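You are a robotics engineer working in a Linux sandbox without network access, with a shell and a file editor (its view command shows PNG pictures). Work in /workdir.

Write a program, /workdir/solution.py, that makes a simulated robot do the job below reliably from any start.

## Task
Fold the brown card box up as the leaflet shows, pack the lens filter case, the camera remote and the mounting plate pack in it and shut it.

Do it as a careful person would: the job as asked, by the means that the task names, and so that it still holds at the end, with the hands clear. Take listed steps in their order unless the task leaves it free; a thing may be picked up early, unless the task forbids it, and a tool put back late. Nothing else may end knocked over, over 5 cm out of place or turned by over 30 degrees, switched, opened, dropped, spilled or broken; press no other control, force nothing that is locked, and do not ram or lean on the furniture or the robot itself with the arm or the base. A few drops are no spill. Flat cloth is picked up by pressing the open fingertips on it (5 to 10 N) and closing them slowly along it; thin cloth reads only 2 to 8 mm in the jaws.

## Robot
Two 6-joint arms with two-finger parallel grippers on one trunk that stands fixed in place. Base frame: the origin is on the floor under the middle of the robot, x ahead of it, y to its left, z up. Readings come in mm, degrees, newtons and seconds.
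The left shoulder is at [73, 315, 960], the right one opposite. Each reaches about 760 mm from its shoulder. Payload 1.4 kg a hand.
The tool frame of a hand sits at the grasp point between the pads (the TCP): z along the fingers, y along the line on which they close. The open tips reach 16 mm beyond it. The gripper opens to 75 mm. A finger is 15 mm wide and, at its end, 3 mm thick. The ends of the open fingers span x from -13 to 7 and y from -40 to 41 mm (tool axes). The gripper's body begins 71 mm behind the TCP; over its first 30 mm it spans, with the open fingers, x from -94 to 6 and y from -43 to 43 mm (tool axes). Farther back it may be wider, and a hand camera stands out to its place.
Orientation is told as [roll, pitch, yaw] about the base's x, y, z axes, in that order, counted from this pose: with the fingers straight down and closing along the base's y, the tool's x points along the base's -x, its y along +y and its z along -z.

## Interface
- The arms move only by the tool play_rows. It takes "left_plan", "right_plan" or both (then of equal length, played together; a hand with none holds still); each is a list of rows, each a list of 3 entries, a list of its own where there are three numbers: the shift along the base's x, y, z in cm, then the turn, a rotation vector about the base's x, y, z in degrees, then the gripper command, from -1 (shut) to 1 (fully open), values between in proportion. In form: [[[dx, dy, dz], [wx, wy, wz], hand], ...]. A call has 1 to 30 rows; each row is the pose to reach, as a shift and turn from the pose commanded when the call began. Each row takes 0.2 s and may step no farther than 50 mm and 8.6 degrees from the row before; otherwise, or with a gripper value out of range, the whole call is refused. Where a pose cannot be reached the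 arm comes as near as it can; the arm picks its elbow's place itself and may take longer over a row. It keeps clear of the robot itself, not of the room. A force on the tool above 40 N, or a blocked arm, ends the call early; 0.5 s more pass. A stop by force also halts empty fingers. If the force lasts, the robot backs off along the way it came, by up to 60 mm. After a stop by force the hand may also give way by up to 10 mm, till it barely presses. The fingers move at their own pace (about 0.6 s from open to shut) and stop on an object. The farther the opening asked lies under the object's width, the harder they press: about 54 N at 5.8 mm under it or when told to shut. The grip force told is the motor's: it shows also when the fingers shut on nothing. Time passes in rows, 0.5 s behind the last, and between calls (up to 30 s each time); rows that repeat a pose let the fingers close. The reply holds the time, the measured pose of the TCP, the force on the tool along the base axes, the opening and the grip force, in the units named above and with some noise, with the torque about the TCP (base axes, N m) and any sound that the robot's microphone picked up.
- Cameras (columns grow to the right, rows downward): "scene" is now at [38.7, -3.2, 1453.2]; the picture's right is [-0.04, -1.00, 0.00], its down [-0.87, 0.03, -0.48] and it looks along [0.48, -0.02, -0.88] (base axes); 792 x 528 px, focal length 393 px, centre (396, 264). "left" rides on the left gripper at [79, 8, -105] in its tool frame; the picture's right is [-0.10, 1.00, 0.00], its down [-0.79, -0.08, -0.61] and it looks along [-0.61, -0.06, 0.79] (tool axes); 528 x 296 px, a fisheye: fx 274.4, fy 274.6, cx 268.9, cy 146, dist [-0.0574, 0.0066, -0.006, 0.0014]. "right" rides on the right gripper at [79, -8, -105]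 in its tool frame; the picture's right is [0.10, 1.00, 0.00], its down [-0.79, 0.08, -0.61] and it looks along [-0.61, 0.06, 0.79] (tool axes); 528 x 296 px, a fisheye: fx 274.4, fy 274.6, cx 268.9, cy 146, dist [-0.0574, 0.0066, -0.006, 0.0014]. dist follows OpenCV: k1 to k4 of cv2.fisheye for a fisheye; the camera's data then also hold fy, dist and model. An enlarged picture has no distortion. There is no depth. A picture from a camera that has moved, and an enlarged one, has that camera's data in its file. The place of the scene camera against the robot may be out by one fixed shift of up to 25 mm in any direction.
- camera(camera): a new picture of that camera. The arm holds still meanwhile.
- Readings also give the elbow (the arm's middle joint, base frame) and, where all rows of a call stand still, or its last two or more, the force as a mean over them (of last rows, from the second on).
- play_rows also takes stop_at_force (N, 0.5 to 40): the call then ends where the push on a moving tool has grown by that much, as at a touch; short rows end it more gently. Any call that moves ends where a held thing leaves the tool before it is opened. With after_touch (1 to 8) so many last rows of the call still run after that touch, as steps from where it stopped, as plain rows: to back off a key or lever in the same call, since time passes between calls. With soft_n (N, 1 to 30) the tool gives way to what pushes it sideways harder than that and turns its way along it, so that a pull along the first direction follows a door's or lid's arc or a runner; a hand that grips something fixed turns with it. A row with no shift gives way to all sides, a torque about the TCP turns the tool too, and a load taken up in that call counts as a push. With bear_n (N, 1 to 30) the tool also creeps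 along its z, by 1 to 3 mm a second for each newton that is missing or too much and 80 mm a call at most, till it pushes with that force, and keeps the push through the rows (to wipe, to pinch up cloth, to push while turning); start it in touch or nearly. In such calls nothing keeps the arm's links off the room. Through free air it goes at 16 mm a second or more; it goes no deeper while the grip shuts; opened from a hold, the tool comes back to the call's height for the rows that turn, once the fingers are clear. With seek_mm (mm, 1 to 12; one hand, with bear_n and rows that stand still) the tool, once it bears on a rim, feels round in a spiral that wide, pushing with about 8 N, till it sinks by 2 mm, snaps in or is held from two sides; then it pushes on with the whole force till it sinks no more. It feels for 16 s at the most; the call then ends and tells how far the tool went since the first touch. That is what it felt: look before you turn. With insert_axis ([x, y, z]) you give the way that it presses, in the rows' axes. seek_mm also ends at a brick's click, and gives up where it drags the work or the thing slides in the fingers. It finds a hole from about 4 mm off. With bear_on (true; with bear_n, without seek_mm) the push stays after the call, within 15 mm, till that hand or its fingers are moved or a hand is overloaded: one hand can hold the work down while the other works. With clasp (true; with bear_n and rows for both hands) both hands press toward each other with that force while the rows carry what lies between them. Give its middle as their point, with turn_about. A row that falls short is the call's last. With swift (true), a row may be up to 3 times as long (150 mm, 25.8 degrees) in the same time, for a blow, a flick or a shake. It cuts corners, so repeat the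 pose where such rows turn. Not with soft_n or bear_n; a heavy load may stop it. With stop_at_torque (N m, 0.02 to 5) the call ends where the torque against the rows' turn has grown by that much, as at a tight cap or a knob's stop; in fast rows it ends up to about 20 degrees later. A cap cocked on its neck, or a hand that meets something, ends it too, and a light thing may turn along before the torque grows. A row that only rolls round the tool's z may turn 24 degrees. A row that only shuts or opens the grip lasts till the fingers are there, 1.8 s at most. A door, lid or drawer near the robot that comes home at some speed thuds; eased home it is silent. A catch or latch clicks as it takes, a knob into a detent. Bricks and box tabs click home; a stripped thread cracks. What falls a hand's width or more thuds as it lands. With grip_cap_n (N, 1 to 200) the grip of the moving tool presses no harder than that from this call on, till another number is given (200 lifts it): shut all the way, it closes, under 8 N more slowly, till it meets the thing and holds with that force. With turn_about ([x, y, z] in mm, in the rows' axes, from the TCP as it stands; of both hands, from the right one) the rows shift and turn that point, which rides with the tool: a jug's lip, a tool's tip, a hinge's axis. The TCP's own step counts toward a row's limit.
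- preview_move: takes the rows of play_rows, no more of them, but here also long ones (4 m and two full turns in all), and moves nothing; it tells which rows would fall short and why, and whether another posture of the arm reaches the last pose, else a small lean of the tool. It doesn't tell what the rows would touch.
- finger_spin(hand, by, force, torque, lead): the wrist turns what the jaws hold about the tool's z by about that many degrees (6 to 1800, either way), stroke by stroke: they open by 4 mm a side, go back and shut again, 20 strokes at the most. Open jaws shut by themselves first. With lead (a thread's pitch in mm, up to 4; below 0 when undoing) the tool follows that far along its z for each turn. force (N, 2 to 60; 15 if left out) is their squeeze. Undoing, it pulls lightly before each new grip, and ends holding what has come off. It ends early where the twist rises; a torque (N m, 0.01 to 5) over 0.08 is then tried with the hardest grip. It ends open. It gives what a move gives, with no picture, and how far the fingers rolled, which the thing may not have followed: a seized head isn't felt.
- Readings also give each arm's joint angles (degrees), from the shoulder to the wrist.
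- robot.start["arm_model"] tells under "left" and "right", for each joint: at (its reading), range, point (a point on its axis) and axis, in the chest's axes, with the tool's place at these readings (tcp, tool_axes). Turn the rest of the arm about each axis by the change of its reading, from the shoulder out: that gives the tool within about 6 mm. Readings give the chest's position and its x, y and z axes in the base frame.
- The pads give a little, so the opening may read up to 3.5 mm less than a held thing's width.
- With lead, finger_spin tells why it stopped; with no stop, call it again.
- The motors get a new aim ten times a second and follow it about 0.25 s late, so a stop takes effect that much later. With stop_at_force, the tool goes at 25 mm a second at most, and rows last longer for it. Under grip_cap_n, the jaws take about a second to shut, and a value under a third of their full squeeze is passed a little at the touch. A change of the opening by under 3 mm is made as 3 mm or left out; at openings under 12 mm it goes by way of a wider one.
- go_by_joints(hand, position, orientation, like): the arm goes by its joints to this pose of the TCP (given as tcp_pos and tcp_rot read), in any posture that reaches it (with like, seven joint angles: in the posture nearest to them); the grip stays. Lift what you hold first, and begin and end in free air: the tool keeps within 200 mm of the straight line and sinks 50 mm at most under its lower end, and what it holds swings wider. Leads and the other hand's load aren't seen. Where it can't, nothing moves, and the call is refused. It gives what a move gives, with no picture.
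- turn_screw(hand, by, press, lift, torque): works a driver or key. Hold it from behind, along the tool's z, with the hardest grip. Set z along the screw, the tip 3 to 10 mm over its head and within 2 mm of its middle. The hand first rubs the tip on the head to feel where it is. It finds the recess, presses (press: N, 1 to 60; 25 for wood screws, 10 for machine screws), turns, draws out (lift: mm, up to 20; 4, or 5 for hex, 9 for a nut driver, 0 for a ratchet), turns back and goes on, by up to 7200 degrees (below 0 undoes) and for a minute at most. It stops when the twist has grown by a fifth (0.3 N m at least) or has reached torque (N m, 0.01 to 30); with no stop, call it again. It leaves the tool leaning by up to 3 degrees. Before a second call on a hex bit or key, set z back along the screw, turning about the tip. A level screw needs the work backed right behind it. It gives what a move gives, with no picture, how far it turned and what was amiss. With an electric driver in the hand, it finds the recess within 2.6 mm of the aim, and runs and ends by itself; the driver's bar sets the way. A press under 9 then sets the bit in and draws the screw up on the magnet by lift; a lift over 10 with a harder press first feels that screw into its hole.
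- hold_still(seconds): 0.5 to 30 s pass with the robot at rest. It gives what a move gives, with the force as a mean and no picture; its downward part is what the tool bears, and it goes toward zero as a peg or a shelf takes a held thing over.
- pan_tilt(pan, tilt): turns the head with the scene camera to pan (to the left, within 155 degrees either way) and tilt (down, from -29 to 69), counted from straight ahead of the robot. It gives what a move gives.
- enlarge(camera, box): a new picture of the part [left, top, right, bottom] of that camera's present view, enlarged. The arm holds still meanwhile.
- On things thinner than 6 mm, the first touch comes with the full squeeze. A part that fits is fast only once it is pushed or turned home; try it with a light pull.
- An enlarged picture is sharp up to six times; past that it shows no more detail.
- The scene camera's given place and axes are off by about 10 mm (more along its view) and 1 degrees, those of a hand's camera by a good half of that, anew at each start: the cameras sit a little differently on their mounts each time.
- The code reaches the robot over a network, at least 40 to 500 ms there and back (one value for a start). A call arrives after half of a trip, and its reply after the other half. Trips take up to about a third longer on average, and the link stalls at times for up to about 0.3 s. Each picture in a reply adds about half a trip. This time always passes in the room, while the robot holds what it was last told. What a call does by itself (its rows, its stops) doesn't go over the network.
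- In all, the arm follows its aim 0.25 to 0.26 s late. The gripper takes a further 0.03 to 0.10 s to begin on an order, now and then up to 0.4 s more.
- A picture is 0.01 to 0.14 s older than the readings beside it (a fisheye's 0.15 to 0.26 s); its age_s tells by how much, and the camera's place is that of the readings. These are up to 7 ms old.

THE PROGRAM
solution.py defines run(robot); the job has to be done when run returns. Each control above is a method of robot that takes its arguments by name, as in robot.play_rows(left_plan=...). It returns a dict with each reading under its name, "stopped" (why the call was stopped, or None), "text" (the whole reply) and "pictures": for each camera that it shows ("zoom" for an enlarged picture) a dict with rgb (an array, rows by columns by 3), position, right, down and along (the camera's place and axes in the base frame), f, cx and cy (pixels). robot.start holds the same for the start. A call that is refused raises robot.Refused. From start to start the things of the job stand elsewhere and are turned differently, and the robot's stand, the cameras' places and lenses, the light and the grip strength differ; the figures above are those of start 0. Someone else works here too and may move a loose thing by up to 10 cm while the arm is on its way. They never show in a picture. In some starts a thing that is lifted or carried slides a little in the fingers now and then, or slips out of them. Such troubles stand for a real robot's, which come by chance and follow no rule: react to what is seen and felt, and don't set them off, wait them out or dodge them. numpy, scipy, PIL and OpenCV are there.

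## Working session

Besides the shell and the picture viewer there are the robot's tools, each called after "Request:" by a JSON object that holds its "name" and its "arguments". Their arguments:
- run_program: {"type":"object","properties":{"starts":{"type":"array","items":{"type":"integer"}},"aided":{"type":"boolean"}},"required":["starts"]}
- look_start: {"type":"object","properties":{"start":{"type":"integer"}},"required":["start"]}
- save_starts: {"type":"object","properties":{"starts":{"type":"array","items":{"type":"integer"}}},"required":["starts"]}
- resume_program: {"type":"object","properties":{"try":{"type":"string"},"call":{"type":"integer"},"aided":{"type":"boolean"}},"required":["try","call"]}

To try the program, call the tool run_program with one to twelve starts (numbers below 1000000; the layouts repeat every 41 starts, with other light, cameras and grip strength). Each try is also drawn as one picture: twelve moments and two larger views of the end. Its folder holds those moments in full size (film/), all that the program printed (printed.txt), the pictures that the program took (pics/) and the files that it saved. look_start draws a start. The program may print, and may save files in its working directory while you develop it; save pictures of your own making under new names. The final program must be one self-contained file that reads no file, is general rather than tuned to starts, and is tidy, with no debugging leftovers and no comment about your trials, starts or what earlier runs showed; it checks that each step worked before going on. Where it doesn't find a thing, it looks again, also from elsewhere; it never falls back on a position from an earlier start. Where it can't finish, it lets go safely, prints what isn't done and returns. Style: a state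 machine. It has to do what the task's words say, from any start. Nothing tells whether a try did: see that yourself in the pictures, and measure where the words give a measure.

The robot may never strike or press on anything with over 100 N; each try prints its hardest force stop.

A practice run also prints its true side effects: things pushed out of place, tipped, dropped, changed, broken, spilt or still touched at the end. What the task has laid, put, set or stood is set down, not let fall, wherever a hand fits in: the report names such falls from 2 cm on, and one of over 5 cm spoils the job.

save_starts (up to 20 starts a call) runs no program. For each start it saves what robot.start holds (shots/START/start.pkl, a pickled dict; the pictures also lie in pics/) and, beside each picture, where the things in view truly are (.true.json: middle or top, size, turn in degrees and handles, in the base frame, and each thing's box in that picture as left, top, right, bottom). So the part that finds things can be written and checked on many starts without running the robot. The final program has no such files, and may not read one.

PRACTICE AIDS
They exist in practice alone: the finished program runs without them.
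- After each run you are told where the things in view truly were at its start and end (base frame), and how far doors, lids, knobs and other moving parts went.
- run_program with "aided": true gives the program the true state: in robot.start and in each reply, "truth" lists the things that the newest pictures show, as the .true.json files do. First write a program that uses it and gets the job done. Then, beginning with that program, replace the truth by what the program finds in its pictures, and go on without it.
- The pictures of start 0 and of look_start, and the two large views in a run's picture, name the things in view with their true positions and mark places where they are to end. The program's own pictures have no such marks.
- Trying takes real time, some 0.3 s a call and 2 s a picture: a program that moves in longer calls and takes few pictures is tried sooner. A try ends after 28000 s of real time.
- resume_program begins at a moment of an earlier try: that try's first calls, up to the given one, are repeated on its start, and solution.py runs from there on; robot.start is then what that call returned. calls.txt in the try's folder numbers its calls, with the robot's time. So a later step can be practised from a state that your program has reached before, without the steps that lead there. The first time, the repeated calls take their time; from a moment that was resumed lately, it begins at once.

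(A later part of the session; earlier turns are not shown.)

Request:
{"name": "resume_program", "arguments": {"try": "038_start14", "call": 208, "aided": true}}

```text
start 14: the program ran to its end; ended at 417 s after 39 calls; force stops 0; side effects: none; picture: runs/044_start14/film.png
truly, at the start (base frame, mm): brown card box middle [355.0, 134.0, 741.0], turned -170.0 degrees; lens filter case middle [676.0, 185.0, 748.0], turned 150.0 degrees; brown card box inside top [356.0, 132.0, 743.0], turned -170.0 degrees; camera remote middle [378.0, 469.0, 748.0], turned -31.0 degrees; mounting plate pack middle [622.0, -454.0, 748.0], turned -9.0 degrees; brown card box right back ear middle [257.0, -4.0, 741.0], turned to 0.0 degrees (shut 90.0, open 0.0); brown card box front wall middle [334.0, 253.0, 741.0], turned to -0.0 degrees (shut 90.0, open 0.0); brown card box right lid wing middle [290.0, -123.0, 741.0], turned to 0.0 degrees (shut 90.0, open 0.0); brown card box wall top middle [328.0, 285.0, 741.0], turned to -0.0 degrees (shut 90.0, open 0.0); brown card box back wall middle [377.0, 14.0, 741.0], turned to -0.0 degrees (shut 90.0, open 0.0); brown card box inner wall middle [322.0, 317.0, 741.0], turned to -0.0 degrees (shut 90.0, open 0.0); brown card box right front ear middle [215.0, 228.0, 741.0], turned to -0.0 degrees (shut 90.0, open 0.0); brown card box lid middle [397.0, -100.0, 741.0], turned to 0.0 degrees (shut 90.0, open 0.0); brown card box left front ear middle [453.0, 271.0, 741.0], turned to -0.0 degrees (shut 90.0, open 0.0); brown card box right side middle [236.0, 112.0, 741.0], turned to 0.0 degrees (shut 90.0, open 0.0); brown card box left side middle [474.0, 155.0, 741.0], turned to 0.0 degrees (shut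 90.0, open 0.0)
truly, at the end (base frame, mm): brown card box middle [390.0, 183.0, 742.0], turned -168.0 degrees; lens filter case middle [676.0, 185.0, 748.0], turned 150.0 degrees; brown card box inside top [390.0, 182.0, 743.0], turned -168.0 degrees; camera remote middle [378.0, 469.0, 748.0], turned -31.0 degrees; mounting plate pack middle [622.0, -454.0, 748.0], turned -9.0 degrees; brown card box wall top middle [362.0, 309.0, 792.0], turned to 29.2 degrees (shut 90.0, open 0.0); brown card box inner wall middle [368.0, 283.0, 808.0], turned to 72.7 degrees (shut 90.0, open 0.0); brown card box right front ear middle [305.0, 256.0, 775.0], turned to 87.1 degrees (shut 90.0, open 0.0); brown card box front wall middle [366.0, 290.0, 765.0], turned to 52.2 degrees (shut 90.0, open 0.0); brown card box left front ear middle [435.0, 284.0, 774.0], turned to 88.2 degrees (shut 90.0, open 0.0); brown card box right side middle [296.0, 163.0, 771.0], turned to 81.4 degrees (shut 90.0, open 0.0); brown card box left side middle [482.0, 204.0, 771.0], turned to 83.3 degrees (shut 90.0, open 0.0)
truly, parts that move: brown card box right back ear turns from 90 (shut) to 0 (open) degrees: 0 at the start, -2.3 to 148.3 on the way, 86 at the end; brown card box front wall turns from 90 (shut) to 0 (open) degrees: -0 at the start, -0.1 to 91.8 on the way, 52.2 at the end; brown card box right lid wing turns from 90 (shut) to 0 (open) degrees: 0 at the start, 0 to 0.3 on the way, 0.3 at the end; brown card box wall top turns from 90 (shut) to 0 (open) degrees: -0 at the start, -0.9 to 55.1 on the way, 29.2 at the end; brown card box back wall turns from 90 (shut) to 0 (open) degrees: -0 at the start, -5.5 to 0.1 on the way, -0 at the end; brown card box inner wall turns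 from 90 (shut) to 0 (open) degrees: -0 at the start, -0 to 124 on the way, 72.7 at the end; brown card box right front ear turns from 90 (shut) to 0 (open) degrees: -0 at the start, -2.2 to 148.9 on the way, 87.1 at the end; brown card box lid turns from 90 (shut) to 0 (open) degrees: 0 at the start, -0.1 to 2.7 on the way, 0 at the end
fw=52 iw=73 lbe~86 lfe=88 ls=83 rbe~86 rfe=87 rs=81 wt=29
```

```bash
cd /workdir && tools/R
```

```text
runs/044_start14
inner wall left 0 -1 0 7.8 48.1 sag 0
5 down [ 6.3 -0.7  0.3] [-68.5  -0.5   0.5] phi 0.1 w 74.8 gf 0.1 F [-0.2 -0.3  5.9] T 0.16 [391.0, 185.0] y11 t0 bw=-1 iw=17 lbe=86 lfe=88 ls=83 l=1 rbe=87 rfe=87 rs=81
6 shut [-0.7  1.2 38.2] [-3.8  1.2 38.2] phi -0.1 w 3.1 gf 6.2 F [-0.7  0.   5.1] T -0.16 [393.0, 182.0] y11 t0 iw=77 lbe=86 lfe=88 ls=83 rbe=86 rfe=87 rs=81 wt=8
hold right 315 [ -8.7 -13.3   9.7] [-2.1 -3.7 20.8]
10 lift [-42.   -0.2  79.3] [-44.8  -0.2  79.9] phi 11.4 w 2.9 gf 5.7 F [-2.6  0.9 -0.1] T 0.05 [393.0, 182.0] y11 t0 fw=38 iw=57 lbe=86 lfe=88 ls=83 rbe=86 rfe=87 rs=81 wt=6
11 lift [19.2 -0.3 99.5] [ 16.1  -0.3 100.9] phi 23.2 w 3.4 gf 8.6 F [-4.1 -4.4 -1.6] T 0.13 [393.0, 182.0] y11 t0 fw=88 iw=28 lbe=86 lfe=89 ls=83 rbe=86 rfe=89 rs=81 wt=-1
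15 back [-40.9   0.3  89.7] [-43.8   0.4  89.7] phi 1.0 w 2.9 gf 5.9 F [0.6 0.9 0.3] T 0.04 [393.0, 182.0] y11 t0 fw=52 iw=38 lbe=86 lfe=88 ls=83 rbe=86 rfe=87 rs=81 wt=-1
16 free [-26.9  -1.1 132.1] [-56.7  -1.1 132.5] phi 0.6 w 29.8 gf 0.0 F [ 0.7  0.2 -0.8] T 0.02 [393.0, 182.0] y11 t0 fw=48 iw=38 lbe=86 lfe=88 ls=83 rbe=86 rfe=87 rs=81 wt=-1
19 start [-72.6   0.   98.5] [-99.8   0.3  31.6] phi -67.9 w 72.2 gf 0.1 F [-0.4 -0.2 -0.1] T 0.00 [393.0, 182.0] y11 t0 fw=48 iw=38 lbe=86 lfe=88 ls=83 rbe=86 rfe=87 rs=81 wt=-1
20 up [26.3 -1.2 95.6] [-0.9 -1.3 28.4] phi -68.0 w 72.5 gf 1.3 F [-6.  -0.4  0.5] T 0.17 [393.0, 182.0] y11 t0 fw=91 iw=44 lbe=86 lfe=92 ls=83 rbe=86 rfe=92 rs=81 wt=2
21 S80 [52.5  1.2 70.4] [-1.   2.1 27.3] phi -38.8 w 68.7 gf 0.9 F [-3.9  1.   1.5] T -0.03 [393.0, 182.0] y11 t0 fw=91 iw=72 lbe=86 lfe=99 ls=83 rbe=86 rfe=97 rs=81 wt=8
22 S100 [55.   3.  56.1] [ 0.   3.5 30.3] phi -25.2 w 60.7 gf 1.9 F [-3.6  2.4  3.9] T 0.23 [393.0, 182.0] y11 t0 fw=92 iw=87 lbe=86 lfe=104 ls=83 rbe=86 rfe=101 rs=81 wt=10
  ! 23 stopped in row 4 (left hand): the held thing left the tool; the commanded pose is now the measured one
23 S120 [49.8  3.7 54. ] [ 0.1  3.9 45.1] phi -10.2 w 50.4 gf 4.1 F [-0.9 -0.   1.4] T -0.05 [393.0, 182.0] y11 t0 fw=91 iw=96 lbe=86 lfe=100 ls=83 rbe=86 rfe=99 rs=82 wt=7
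25 S130 [49.3  3.9 50.7] [ 3.5  4.  45.8] phi -6.1 w 46.0 gf 9.3 F [-8.1 -2.2 13.7] T -0.32 [393.0, 181.0] y11 t0 fw=91 iw=100 lbe=86 lfe=100 ls=83 rbe=86 rfe=98 rs=82 wt=6
26 S140 [45.1  4.2 47.1] [ 3.9  4.2 46.9] phi -0.4 w 41.2 gf 11.1 F [-6.1 -1.4 14.8] T 0.05 [393.0, 180.0] y11 t0 fw=91 iw=111 lbe=86 lfe=96 ls=84 rbe=86 rfe=95 rs=83 wt=3
27 S150 [38.5  4.4 36.4] [ 4.8  4.3 39.1] phi 4.5 w 33.8 gf 5.1 F [-6.1 -1.3 11.2] T -0.13 [394.0, 178.0] y11 t0 fw=90 iw=121 lbe=86 lfe=90 ls=85 rbe=86 rfe=90 rs=85 wt=13
28 S165 [35.7  5.2 33.6] [ 7.6  5.1 39.2] phi 11.2 w 28.6 gf 41.5 F [-7.2 -0.9 13.9] T -1.08 [396.0, 174.0] y11 t0 fw=90 iw=120 lbe=86 lfe=91 ls=86 rbe=86 rfe=91 rs=85 wt=26
30 shut [18.8  5.2 37.8] [ 8.7  5.3 37.3] phi -2.8 w 10.1 gf 32.6 F [-3.   2.9 15.6] T 0.22 [396.0, 174.0] y11 t0 fw=90 iw=124 lbe=86 lfe=90 ls=87 rbe=86 rfe=90 rs=87 wt=48
33 open [27.6  3.4 25.4] [-2.2  3.4 24. ] phi -2.8 w 29.8 gf 1.0 F [ 1.1 -0.8  1.9] T -0.03 [394.0, 180.0] y12 t0 fw=89 iw=109 lbe=86 lfe=90 ls=87 rbe=86 rfe=90 rs=87 wt=41
look [390.0, 183.0] y12 t0 fw=52 iw=73 lbe~86 lfe=88 ls=83 rbe~86 rfe=87 rs=81 wt=29
247 417.3 s enlarge
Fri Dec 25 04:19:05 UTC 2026
```

```bash
cd /workdir && ls && ls dev tools && cat dev/lib1.py
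```

```text
__pycache__
dev
pics
runs
shots
solution.py
start0
tools
view
dev:
e1.py
e10.py
e11.py
e12.py
e13.py
e14.py
e15.py
e16.py
e2.py
e2b.py
e3.py
e4.py
e5.py
e6.py
e7.py
e8.py
e9.py
fold1.py
fold2.py
fold3.py
fold4.py
fold5.py
fold6.py
fold7.py
fold8.py
lib0.py
lib1.py

tools:
L
R
geom.py
km.py
mk
mont.py
rch.py
reach.py
reach2.py
rect.py
summ.py
top.py
import numpy as np, cv2, pickle
from scipy.spatial.transform import Rotation as Rot
np.set_printoptions(precision=1,suppress=True,linewidth=200)
LOG=open('log.txt','w')
def log(*a):
    print(*['%.1f'%x if isinstance(x,(float,np.floating)) else x for x in a],file=LOG,flush=True)
R0=np.diag([-1.,1,-1]); TZ=740.
def A(*x): return np.array(x,float)
UP=A(0,0,1)
def rpy(r,p,y): return Rot.from_euler('xyz',[r,p,y],degrees=True).as_matrix()@R0
def torpy(R): return Rot.from_matrix(R@R0).as_euler('xyz',degrees=True)
def unit(v): v=np.array(v,float); return v/np.linalg.norm(v)
def rot(ax,deg): return Rot.from_rotvec(unit(ax)*np.radians(deg)).as_matrix()
def sind(x): return np.sin(np.radians(x))
def cosd(x): return np.cos(np.radians(x))
def atand(y,x): return np.degrees(np.arctan2(y,x))
def frame(z,x):
    z=unit(z); x=unit(np.array(x,float)-z*(z@x)); return np.stack([x,np.cross(z,x),z],1)
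def ik(h,p,R):
    W=np.array(p)-166.3*R[:,2]-44*R[:,0]-A(60,300 if h=='left' else -300,960)
    j1=np.arctan2(W[1],W[0]); Q=rot([0,0,1],-np.degrees(j1))@R
    z=Q[:,2]; j5=np.arcsin(np.clip(z[1],-1,1)); pitch=np.arctan2(-z[2],z[0])
    u=A(np.cos(pitch),0,-np.sin(pitch)); x0=A(-np.sin(pitch),0,-np.cos(pitch))
    j6=np.arctan2(Q[:,0]@np.cross(z,x0),Q[:,0]@x0)
    r=np.hypot(W[0],W[1])-20-74*u[0]; zz=W[2]-74*u[2]; D=np.hypot(r,zz); L1,L2=264,np.hypot(245,60)
    reach=L1+L2-D; D=min(D,L1+L2-1e-6)
    up=np.arctan2(zz,r)+np.arccos((L1**2+D*D-L2**2)/(2*L1*D)); fo=np.arctan2(zz,r)-np.arccos((L2**2+D*D-L1**2)/(2*L2*D))-np.arctan2(60,245)
    j2=90-np.degrees(up); j3=90-np.degrees(fo)-j2; j4=np.degrees(pitch+fo)
    q=A(np.degrees(j1),j2,j3,j4,np.degrees(j5),np.degrees(j6))
    return q,min(reach,88-abs(q[3]),88-abs(q[4]),118-abs(q[5]),175-j3)
KP=A(80,80,80,10,10,10)
def chain(h,q):
    o=A(60,300 if h=='left' else -300,960); P=[];X=[]
    M=rot([0,0,1],q[0]); P.append(o);X.append(A(0,0,1))
    p=o+M@A(20,0,0); y=M[:,1]; P.append(p);X.append(y)
    M=M@rot([0,1,0],q[1]); p=p+M@A(0,0,264); P.append(p);X.append(y)
    M=M@rot([0,1,0],q[2]-90); p=p+M@A(245,0,60); P.append(p);X.append(y)
    M=M@rot([0,1,0],q[3]); p=p+M@A(74,0,0); P.append(p);X.append(M[:,2])
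    M=M@rot([0,0,1],q[4]); P.append(p);X.append(M[:,0])
    M=M@rot([1,0,0],q[5]); R=M@np.array([[0,0,1.],[0,1,0],[-1,0,0]])
    return np.array(P),np.array(X),p+R@A(44,0,166.3),R
def loaded(h,p,R,F,at,M=None):
    """pose to command so that the tool, held at (p,R), pushes with F at the point `at` and twists with M"""
    q=ik(h,p,R)[0]; P,X,p0,R0_=chain(h,q)
    tau=np.cross(X,at-P)@F/1000+(0 if M is None else X@M)
    _,_,p1,R1=chain(h,q+np.degrees(tau/KP))
    return p+p1-p0,R1@R0_.T@R
TIP=A(0,0,16)
def grip(w): return float(np.clip(w/37.5-1,-1,1))
def aim(h,pt,R,w=None,tp=TIP,F=None,at=None,M=None):
    p=pt-R@tp
    if F is not None: p,R=loaded(h,p,R,np.array(F,float),pt if at is None else at,M)
    return (p,R,None if w is None else grip(w))
class Rig:
    def __init__(s,robot):
        s.r=robot; s.last=robot.start; s.n=0; s.T={}; s.note(robot.start)
        s.cmd={h:[s.pos(h),s.R(h),-1 if s.last[h+'_grasp_force']>4 else grip(s.w(h))] for h in('left','right')}
    def note(s,r):
        s.fresh=set()
        for t in r.get('truth',[]):
            n=t['name'].replace('brown card box','').strip() or 'box'; s.T[n]=t; s.fresh.add(n)
    def pos(s,h): return np.array(s.last[h+'_tcp_pos'],float)
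    def R(s,h): return rpy(*s.last[h+'_tcp_rot'])
    def F(s,h): return np.array(s.last[h+'_ft_force'],float)
    def Tq(s,h): return np.array(s.last[h+'_ft_torque'],float)
    def w(s,h): return s.last[h+'_opening']
    def pt(s,h,tp=TIP): return s.pos(h)+s.R(h)@tp
    def call(s,name,**k):
        r=getattr(s.r,name)(**k); s.n+=1
        if 'left_tcp_pos' in r: s.last=r
        s.note(r)
        for l in r['text'].split('\n'):
            if not l.startswith(('clock','left_','right_','chest','head pan','taken','stops so far')) and 'joints allow' not in l and 'times; it has' not in l: log('  !',s.n,l[:260])
        return r
    def joints(s,h,pose):
        p,R=pose[:2]
        r=s.call('go_by_joints',hand=h,position=[float(x) for x in p],orientation=[float(x) for x in torpy(R)])
        s.cmd[h][0]=np.array(p,float); s.cmd[h][1]=R
    def move(s,step=30,turn=7,hold=0,**k):
        W={h:k.pop(h) for h in('left','right') if h in k}
        n=max(len(w) for w in W.values())
        cur={h:list(s.cmd[h]) for h in W}; rows={h:[] for h in W}
        for i in range(n):
            nx={}; m=1
            for h,w in W.items():
                t=list(w[min(i,len(w)-1)])+[None]*2
                t=[cur[h][j] if t[j] is None else t[j] for j in range(3)]; t[0]=np.array(t[0],float); nx[h]=t
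                m=max(m,int(np.ceil(np.linalg.norm(t[0]-cur[h][0])/step-1e-6)),int(np.ceil(np.degrees(Rot.from_matrix(t[1]@cur[h][1].T).magnitude())/turn-1e-6)))
            for h in W:
                rv=Rot.from_matrix(nx[h][1]@cur[h][1].T).as_rotvec()
                for j in range(1,m+1):
                    f=j/m; rows[h].append([cur[h][0]+(nx[h][0]-cur[h][0])*f,Rot.from_rotvec(rv*f).as_matrix()@cur[h][1],nx[h][2]])
                cur[h]=nx[h]
        for h in W: rows[h]+=[rows[h][-1]]*hold
        N=len(rows[h])
        for a in range(0,N,30):
            kw={}
            for h in W:
                p0,Rc,_=s.cmd[h]
                kw[h+'_plan']=[[((p-p0)/10).tolist(),np.degrees(Rot.from_matrix(R@Rc.T).as_rotvec()).tolist(),float(g)] for p,R,g in rows[h][a:a+30]]
            r=s.call('play_rows',**kw,**k)
            if r['stopped'] or 'out of reach' in r['text']:
                for h in W: s.cmd[h]=[s.pos(h),s.R(h),rows[h][a][2]]
                return False
            for h in W: s.cmd[h]=list(rows[h][a:a+30][-1])
        return True
    def servo(s,h,pose,tol=1.5,n=3):
        p,R=pose[:2]
        for i in range(n):
            e=p-s.pos(h)
            if np.linalg.norm(e)<tol: break
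            s.move(**{h:[(s.cmd[h][0]+e,R@s.R(h).T@s.cmd[h][1])]})
        return s.cmd[h][0]-p
    def zoom(s,P,w):
        if not hasattr(s,'scene'): s.scene=s.call('camera',camera='scene')['pictures']['scene']
        p=s.scene; d=np.array(P)-p['position']; z=d@p['along']
        u,v=p['cx']+p['f']*d@p['right']/z,p['cy']+p['f']*d@p['down']/z
        hw=w/2*p['f']/z
        return s.call('enlarge',camera='scene',box=[int(u-hw),int(v-hw*2/3),int(u+hw),int(v+hw*2/3)])
    def angles(s):
        return ' '.join(''.join(w[0] for w in n.split())+('=' if n in s.fresh else '~')+'%.0f'%t['now'] for n,t in sorted(s.T.items()) if 'now' in t and abs(t['now'])>.5)
    def tb(s):
        t=s.T['box']; return '%s%s y%d t%d'%('' if 'box' in s.fresh else '~',t['centre'][:2],(t['yaw']+360)%360-180,t['tilt'])
    def box(s):
        t=s.T['box']; return Box(t['centre'],(t['yaw']+360)%360-180)
class Box:
    def __init__(s,c,yaw): s.c=A(c[0],c[1],TZ); s.yaw=yaw; s.M=rot([0,0,1],yaw)
    def P(s,a,b,z): return s.c+s.M@A(a,b,z)
    def V(s,a,b,z): return s.M@A(a,b,z)
    def of(s,p): return s.M.T@(p-s.c)
def handR(inw,phi,beta,cam):
    t=np.cross(UP,inw)*cam
    return frame(-(UP*cosd(phi)+inw*sind(phi))*cosd(beta)-t*sind(beta),t)
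PARK={'left':(A(250,480,1000),rpy(0,0,0),1),'right':(A(250,-480,1000),rpy(0,0,0),1)}
def drag(g,B,T):
    pts={'left':(-20,110),'right':(-20,-200)}
    R={'left':handR(A(1,0,0),0,20,1),'right':handR(A(1,0,0),0,20,-1)}
    def at(X,z,F=None): return {h:[aim(h,X.P(*pts[h],z),R[h],0,F=F)] for h in pts}
    for h in pts: g.joints(h,at(B,60)[h][0])
    g.move(**at(B,12),hold=2)
    g.move(**at(B,3,(0,0,-4)),step=10)
    g.move(**at(T,3,(0,0,-4)),step=15)
    g.move(**at(T,12),step=5); g.move(**at(T,80))
    log('drag',g.tb())
```

```bash
cd /workdir && cat dev/fold2.py dev/fold4.py dev/fold5.py dev/fold6.py
```

```text
class Crease:
    def __init__(s,g,h,c,inw,L,beta,cam,name):
        s.g,s.h,s.c,s.inw,s.L,s.beta,s.cam,s.name=g,h,c,inw,L,beta,cam,name
        s.t=np.cross(UP,inw); s.sy=np.sign(handR(inw,0,beta,cam)[:,1]@inw); s.bias=A(0,0,0); s.lev=0
    def f1(s,w): return A(0,s.sy*w/2,16)
    def phi(s): return np.degrees(np.arcsin(-s.sy*s.g.R(s.h)[2,1]))
    def loc(s,p): return A((p-s.c)@s.inw,(p-s.c)@s.t,p[2]-TZ)
    def at(s,u,z): return s.c+s.inw*u+UP*z
    def st(s,tag):
        g,h=s.g,s.h; w=g.w(h)
        log(g.n,tag,s.loc(g.pt(h,s.f1(w))),s.loc(g.pt(h,s.f1(-w))),'phi',s.phi(),'w',w,'gf',g.last[h+'_grasp_force'],'F',A(g.F(h)@s.inw,g.F(h)@s.t,g.F(h)[2]),'T %.2f'%(g.Tq(h)@s.t),g.tb(),g.angles())
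    def pose(s,u,z,ph,y,gw,P=0,x=0,Fu=0):
        """tool point y (inward of the middle) at (u,z); press P at u=x"""
        return aim(s.h,s.at(u,z)+s.bias,handR(s.inw,ph+s.lev,s.beta,s.cam),gw,s.f1(2*y),s.inw*Fu-UP*P,s.at(x,0))
    def go(s,*poses,**k): return s.g.move(**{s.h:list(poses)},**k)
    def arc(s,th,ph,hh,P,under=4,M=.35):
        r=th-ph; w=hh*cosd(r)/sind(r)+3/sind(r)
        return s.pose(-s.L*cosd(th)-hh*sind(ph),s.L*sind(th)+1.5-hh*cosd(ph),ph,-w/2,max(0,w-under) if r<85 else 0,P,min(150,M*1000/max(P,1)) if P else 0)
    def raise_(s,th0,th1,ph1,hold=0):
        L=s.L; u2=-L*cosd(th0); z=4 if th0<30 else min(L*sind(th0)-25,15); hh=L*sind(th0)-z+1.5
        w=min(75,L*cosd(th0)+30)
        s.g.joints(s.h,s.pose(u2-10,90,0,-w/2,w))
        s.go(s.pose(u2-10,90,0,-w/2,w),hold=1)
        s.go(s.pose(u2-10,z+8,0,-w/2,w),hold=1); s.st('down')
        s.go(s.pose(u2-10,z,0,-w/2,w,3,u2+w/2)); s.st('down')
        n=8; k=np.linspace(0,1,n+1)
        ps=[s.arc(th0+(th1-th0)*f,ph1*min(1,f*1.2),hh,8,M=.35*min(1,f*3)) for f in k]
        s.go(ps[0],hold=2,grip_cap_n=35); s.st('pinch')
        s.go(*ps[1:5]); s.st('half')
        s.go(*ps[5:],hold=1+hold); s.st('top')
        b=s.arc(th1-25,max(0,ph1-25),hh,3,M=0)
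        s.go(b); s.st('ease')
        s.go((None,None,grip(60)),hold=2); s.st('open')
        s.go(s.pose(-15,100,0,0,60)); s.g.call('camera',camera=s.h); s.st('free')
def drag(g,B,T):
    pts={'left':(-20,110),'right':(-20,-200)}
    R={'left':handR(A(1,0,0),0,20,1),'right':handR(A(1,0,0),0,20,-1)}
    def at(X,z,P=0,fr=0):
        out={}
        for h in pts:
            d=T.P(*pts[h],0)-B.P(*pts[h],0); d=d/max(np.linalg.norm(d),15)
            out[h]=[aim(h,X.P(*pts[h],z),R[h],0,F=-UP*P+d*fr)]
        return out
    for h in pts: g.joints(h,at(B,60)[h][0])
    g.move(**at(B,12),hold=1)
    g.move(**at(B,3,5),step=10)
    g.move(**at(T,3,5,2.3),step=15)
    g.move(**at(T,3,3),step=15)
    g.move(**at(T,12),step=8); g.move(**at(T,80))
    log('drag',g.tb())
def place(g,T):
    for i in range(4):
        B=g.box()
        if np.linalg.norm(B.c-T.c)<12 and abs(B.yaw-T.yaw)<3: break
        drag(g,B,T)
def cop(s):
    g=s.g; return -(g.Tq(s.h)@s.t+.016*g.F(s.h)@s.inw)/g.F(s.h)[2]*1000
def pry(s,P=15,cap=15,Fu=1.5,top=36,turn=4):
    g=s.g; L=s.L; s.bias=A(0,0,0); s.lev=0
    w=min(75,L+24); d=(w-L)/2+1
    g.joints(s.h,s.pose(d,70,-2,w/2,w))
    s.go(s.pose(d,13,-2,w/2,w),hold=1)
    s.bias=g.servo(s.h,s.pose(d,13,-2,w/2,w),n=2)
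    ph=-3.
    s.go(s.pose(d,3,ph,w/2,w,2,d-w/2),s.pose(d,3,ph,w/2,w,P,d-w/2),step=12)
    def level(u,w,n,ph):
        gain=.07; last=0
        for i in range(n):
            x=cop(s)
            if -14<x<8: break
            if x*last<0: gain*=.6
            last=x; ph+=(-3-x)*gain
            s.go(s.pose(u,3,ph,w/2,w,P,u-w/2))
        s.st('level %d %.0f'%(i,cop(s)))
        return ph
    ph=level(d,w,5,ph)
    u=(d+4)/2; w=L+4
    s.go(s.pose(u,3,ph,w/2,w,P,u-w/2),grip_cap_n=30,hold=2)
    ph=level(u,w,3,ph)
    s.lev=ph; u=2
    s.go(s.pose(u,3,1,w/2,L+.5,P,u-15,Fu),s.pose(u,3,5,w/2,L+.5,P,u,Fu),s.pose(u,3,9,w/2,L+.5,P,u+8,Fu),s.pose(u,3,top,w/2,L-3,P,u+18,Fu),turn=turn,grip_cap_n=cap); s.st('top')
    held=g.last[s.h+'_grasp_force']>4; th=g.T[s.name]['now']
    s.go(s.pose(u,3,top-8,w/2,75,6,u),s.pose(u,11,10,37.5,75),s.pose(u,70,0,37.5,75),step=20,turn=6); s.st('free')
    return held,int(th)
PANELS=(('right side',(-91.6,-30),(1,0),59,30,-1),('left side',(91.6,-40),(-1,0),59,30,1),('left lid wing',(87,-255),(-1,0),47,0,1),('right lid wing',(-87,-255),(1,0),47,0,-1),('lid flap',(0,-323.7),(0,1),50,0,1))
def crease(g,name,h='right'):
    _,pt,inw,L,beta,cam=[p for p in PANELS if p[0]==name][0]; B=g.box()
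    return Crease(g,h,B.P(*pt,0),B.V(*inw,0),L,beta,cam,name)
def pry(s,P=20,Fu=3,stages=((4,8),(12,10),(21,12),(30,13),(38,14))):
    g=s.g; L=s.L; s.bias=A(0,0,0); s.lev=0
    w=min(75,L+22); d=(w-L)/2+2; c=d-w/2
    g.joints(s.h,s.pose(c,70,-2,0,w))
    s.go(s.pose(c,15,-2,0,w),hold=1,grip_cap_n=200)
    s.bias=g.servo(s.h,s.pose(c,15,-2,0,w),n=2)
    ph=-3.
    s.go(s.pose(c,1.5,ph,0,w,2,c),s.pose(c,1.5,ph,0,w,P*.6,c),step=12)
    z=float(np.clip(s.loc(g.pt(s.h))[2],-10,10))
    gain=.07; last=0
    for i in range(5):
        s.go(s.pose(c,z,ph,0,w,P*.8,c))
        x=cop(s)
        if -26<x<4: break
        if x*last<0: gain*=.6
        last=x; ph+=(-11-x)*gain
    s.st('level %d %.0f'%(i,x))
    w=L+5
    s.go(s.pose(c,z,ph,0,w,P*.8,c),grip_cap_n=30); s.st('gap %.0f'%cop(s))
    s.lev=ph; c_=L-15; p0=0; tr=[]
    for ph,cap in stages:
        w=g.w(s.h); u,_,z=s.loc(g.pt(s.h,s.f1(w)))
        if p0==0: ps=[s.pose(u,z,0,w/2,c_,P,u-w/2),s.pose(u,z,0,w/2,c_,P,u-w/3,Fu/3),s.pose(u,z,1,w/2,c_,P,u-w/6,Fu*2/3)]
        else: ps=[]
        s.go(*ps,s.pose(u,z,ph,w/2,c_,P,u+min(ph,23)*13/P,Fu),turn=3,grip_cap_n=cap); s.st('r%d'%ph); p0=ph
        tr.append('%d/%d/%d'%(g.T[s.name]['now'],g.w(s.h)-L,g.last[s.h+'_grasp_force']))
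        if g.last[s.h+'_grasp_force']<2 and g.w(s.h)<L-8: break
    w=g.w(s.h)
    s.go(s.pose(u,z,ph*.8,w/2,75,5,u),s.pose(u,z+8,ph*.3,w/2,75),s.pose(u,70,0,37.5,75),step=20,turn=6); s.st('free')
    return ' '.join(tr),int(g.T[s.name]['now'])
def cop(s):
    g=s.g; return -(g.Tq(s.h)@s.t)/max(g.F(s.h)[2],3)*1000
def jac(h,q):
    P,X,p,R=chain(h,q); return np.hstack([np.cross(X,p-P)/1000,X]).T
def amp(h,q):
    Ji=np.linalg.pinv(jac(h,q).T); fr=A(.5,.9,.7,.12,.1,.05)
    return np.linalg.norm(np.abs(Ji[:3])@fr)
HINGE={'right side':((-91.6,0),(1,0),59,55),'left side':((91.6,0),(-1,0),59,55),'left lid wing':((87,-255),(-1,0),47,25),'right lid wing':((-87,-255),(1,0),47,25),'lid flap':((0,-323.7),(0,1),50,45),'inner wall':((0,157.4),(0,-1),58,20)}
def crease(g,name,hands=('left','right')):
    pt,inw,L,span=HINGE[name]; B=g.box(); inw=B.V(*inw,0); t=np.cross(UP,inw); o=[]
    for h in hands:
        for k in(-1,-.5,0,.5,1):
            c=B.P(*pt,0)+t*span*k
            for cam in(1,-1):
                for beta in(0,10,-10,20,-20,30,-30):
                    m=1e9;a=0
                    for phi,w,d in((-4,75,8),(18,62,3),(38,58,0),(36,25,45)):
                        R=handR(inw,phi,beta,cam); y=R[:,1]*np.sign(R[:,1]@inw)
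                        q,mm=ik(h,c+inw*d-y*w/2-16*R[:,2],R); m=min(m,mm)
                        if m<5: break
                        a=max(a,amp(h,q))
                    if m>=5: o.append((abs(beta)*.15+a+max(0,20-m)*.3+abs(k),h,k,cam,beta,a,m))
    _,h,k,cam,beta,a,m=min(o); log(name,h,k,cam,beta,a,m)
    other='left' if h=='right' else 'right'
    if np.linalg.norm(g.pos(other)-PARK[other][0])>40: g.joints(other,PARK[other])
    return Crease(g,h,B.P(*pt,0)+t*span*k,inw,L,beta,cam,name)
def raise_(s,th0,th1=115,ph1=33):
    g=s.g; L=s.L; u2=-L*cosd(th0); z=3 if th0<30 else min(L*sind(th0)-25,15); hh=L*sind(th0)-z+1.5
    w=min(75,L*cosd(th0)+30); s.lev=0; s.bias=A(0,0,0)
    g.joints(s.h,s.pose(u2-10,90,0,-w/2,w))
    s.go(s.pose(u2-10,z+12,0,-w/2,w),hold=1,grip_cap_n=35)
    s.bias=g.servo(s.h,s.pose(u2-10,z+12,0,-w/2,w),n=1)
    s.go(s.pose(u2-10,z,0,-w/2,w,4,u2+w/2)); s.st('down')
    s.bias=s.bias+UP*np.clip(s.loc(g.pt(s.h))[2]-z,-8,8)
    k=np.linspace(0,1,9)
    ps=[s.arc(th0+(th1-th0)*f,ph1*min(1,f*1.2),hh,8,M=.35*min(1,f*3)) for f in k]
    s.go(ps[0],hold=2); s.st('pinch')
    s.go(*ps[1:5]); s.st('half')
    s.go(*ps[5:],hold=3); s.st('top')
    s.go(s.arc(th1,ph1,hh,2,M=0)[:2]+(grip(70),),hold=2); s.st('open')
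    s.go(s.pose(5,100,5,0,70)); g.call('camera',camera=s.h); s.st('free')
def deep(s,th0,hold=6,P=17):
    g=s.g; L=s.L; d=min(70-L*cosd(th0)-2,L-7); s.bias=A(0,0,0); s.lev=0
    g.joints(s.h,s.pose(d,90,0,37.5,75))
    s.go(s.pose(d,15,0,37.5,75),hold=1)
    s.bias=g.servo(s.h,s.pose(d,15,0,37.5,75),n=1)
    s.go(s.pose(d,3,4,37.5,75,2,d),s.pose(d,3,4,37.5,75,P*.7,d),step=15); s.st('down')
    w=d+12; z=s.loc(g.pt(s.h,s.f1(75)))[2]
    s.go(s.pose(d,z,6,w/2,w,P,d),s.pose(d,z,35,w/2,w,P,d),turn=5,grip_cap_n=20); s.st('rolled')
    u,_,z=s.loc(g.pt(s.h,s.f1(g.w(s.h))))
    s.go(*[s.pose(u,z,35,x/2,x,P,u,2) for x in np.linspace(w,24,5)[1:]],hold=1); s.st('closed')
    if hold: g.call('hold_still',seconds=hold); s.st('held')
    s.go(s.pose(u,z,35,12,70,5,u),s.pose(u-10,z+15,20,30,75),s.pose(10,100,0,0,75),step=15); g.call('camera',camera=s.h); s.st('free')
```

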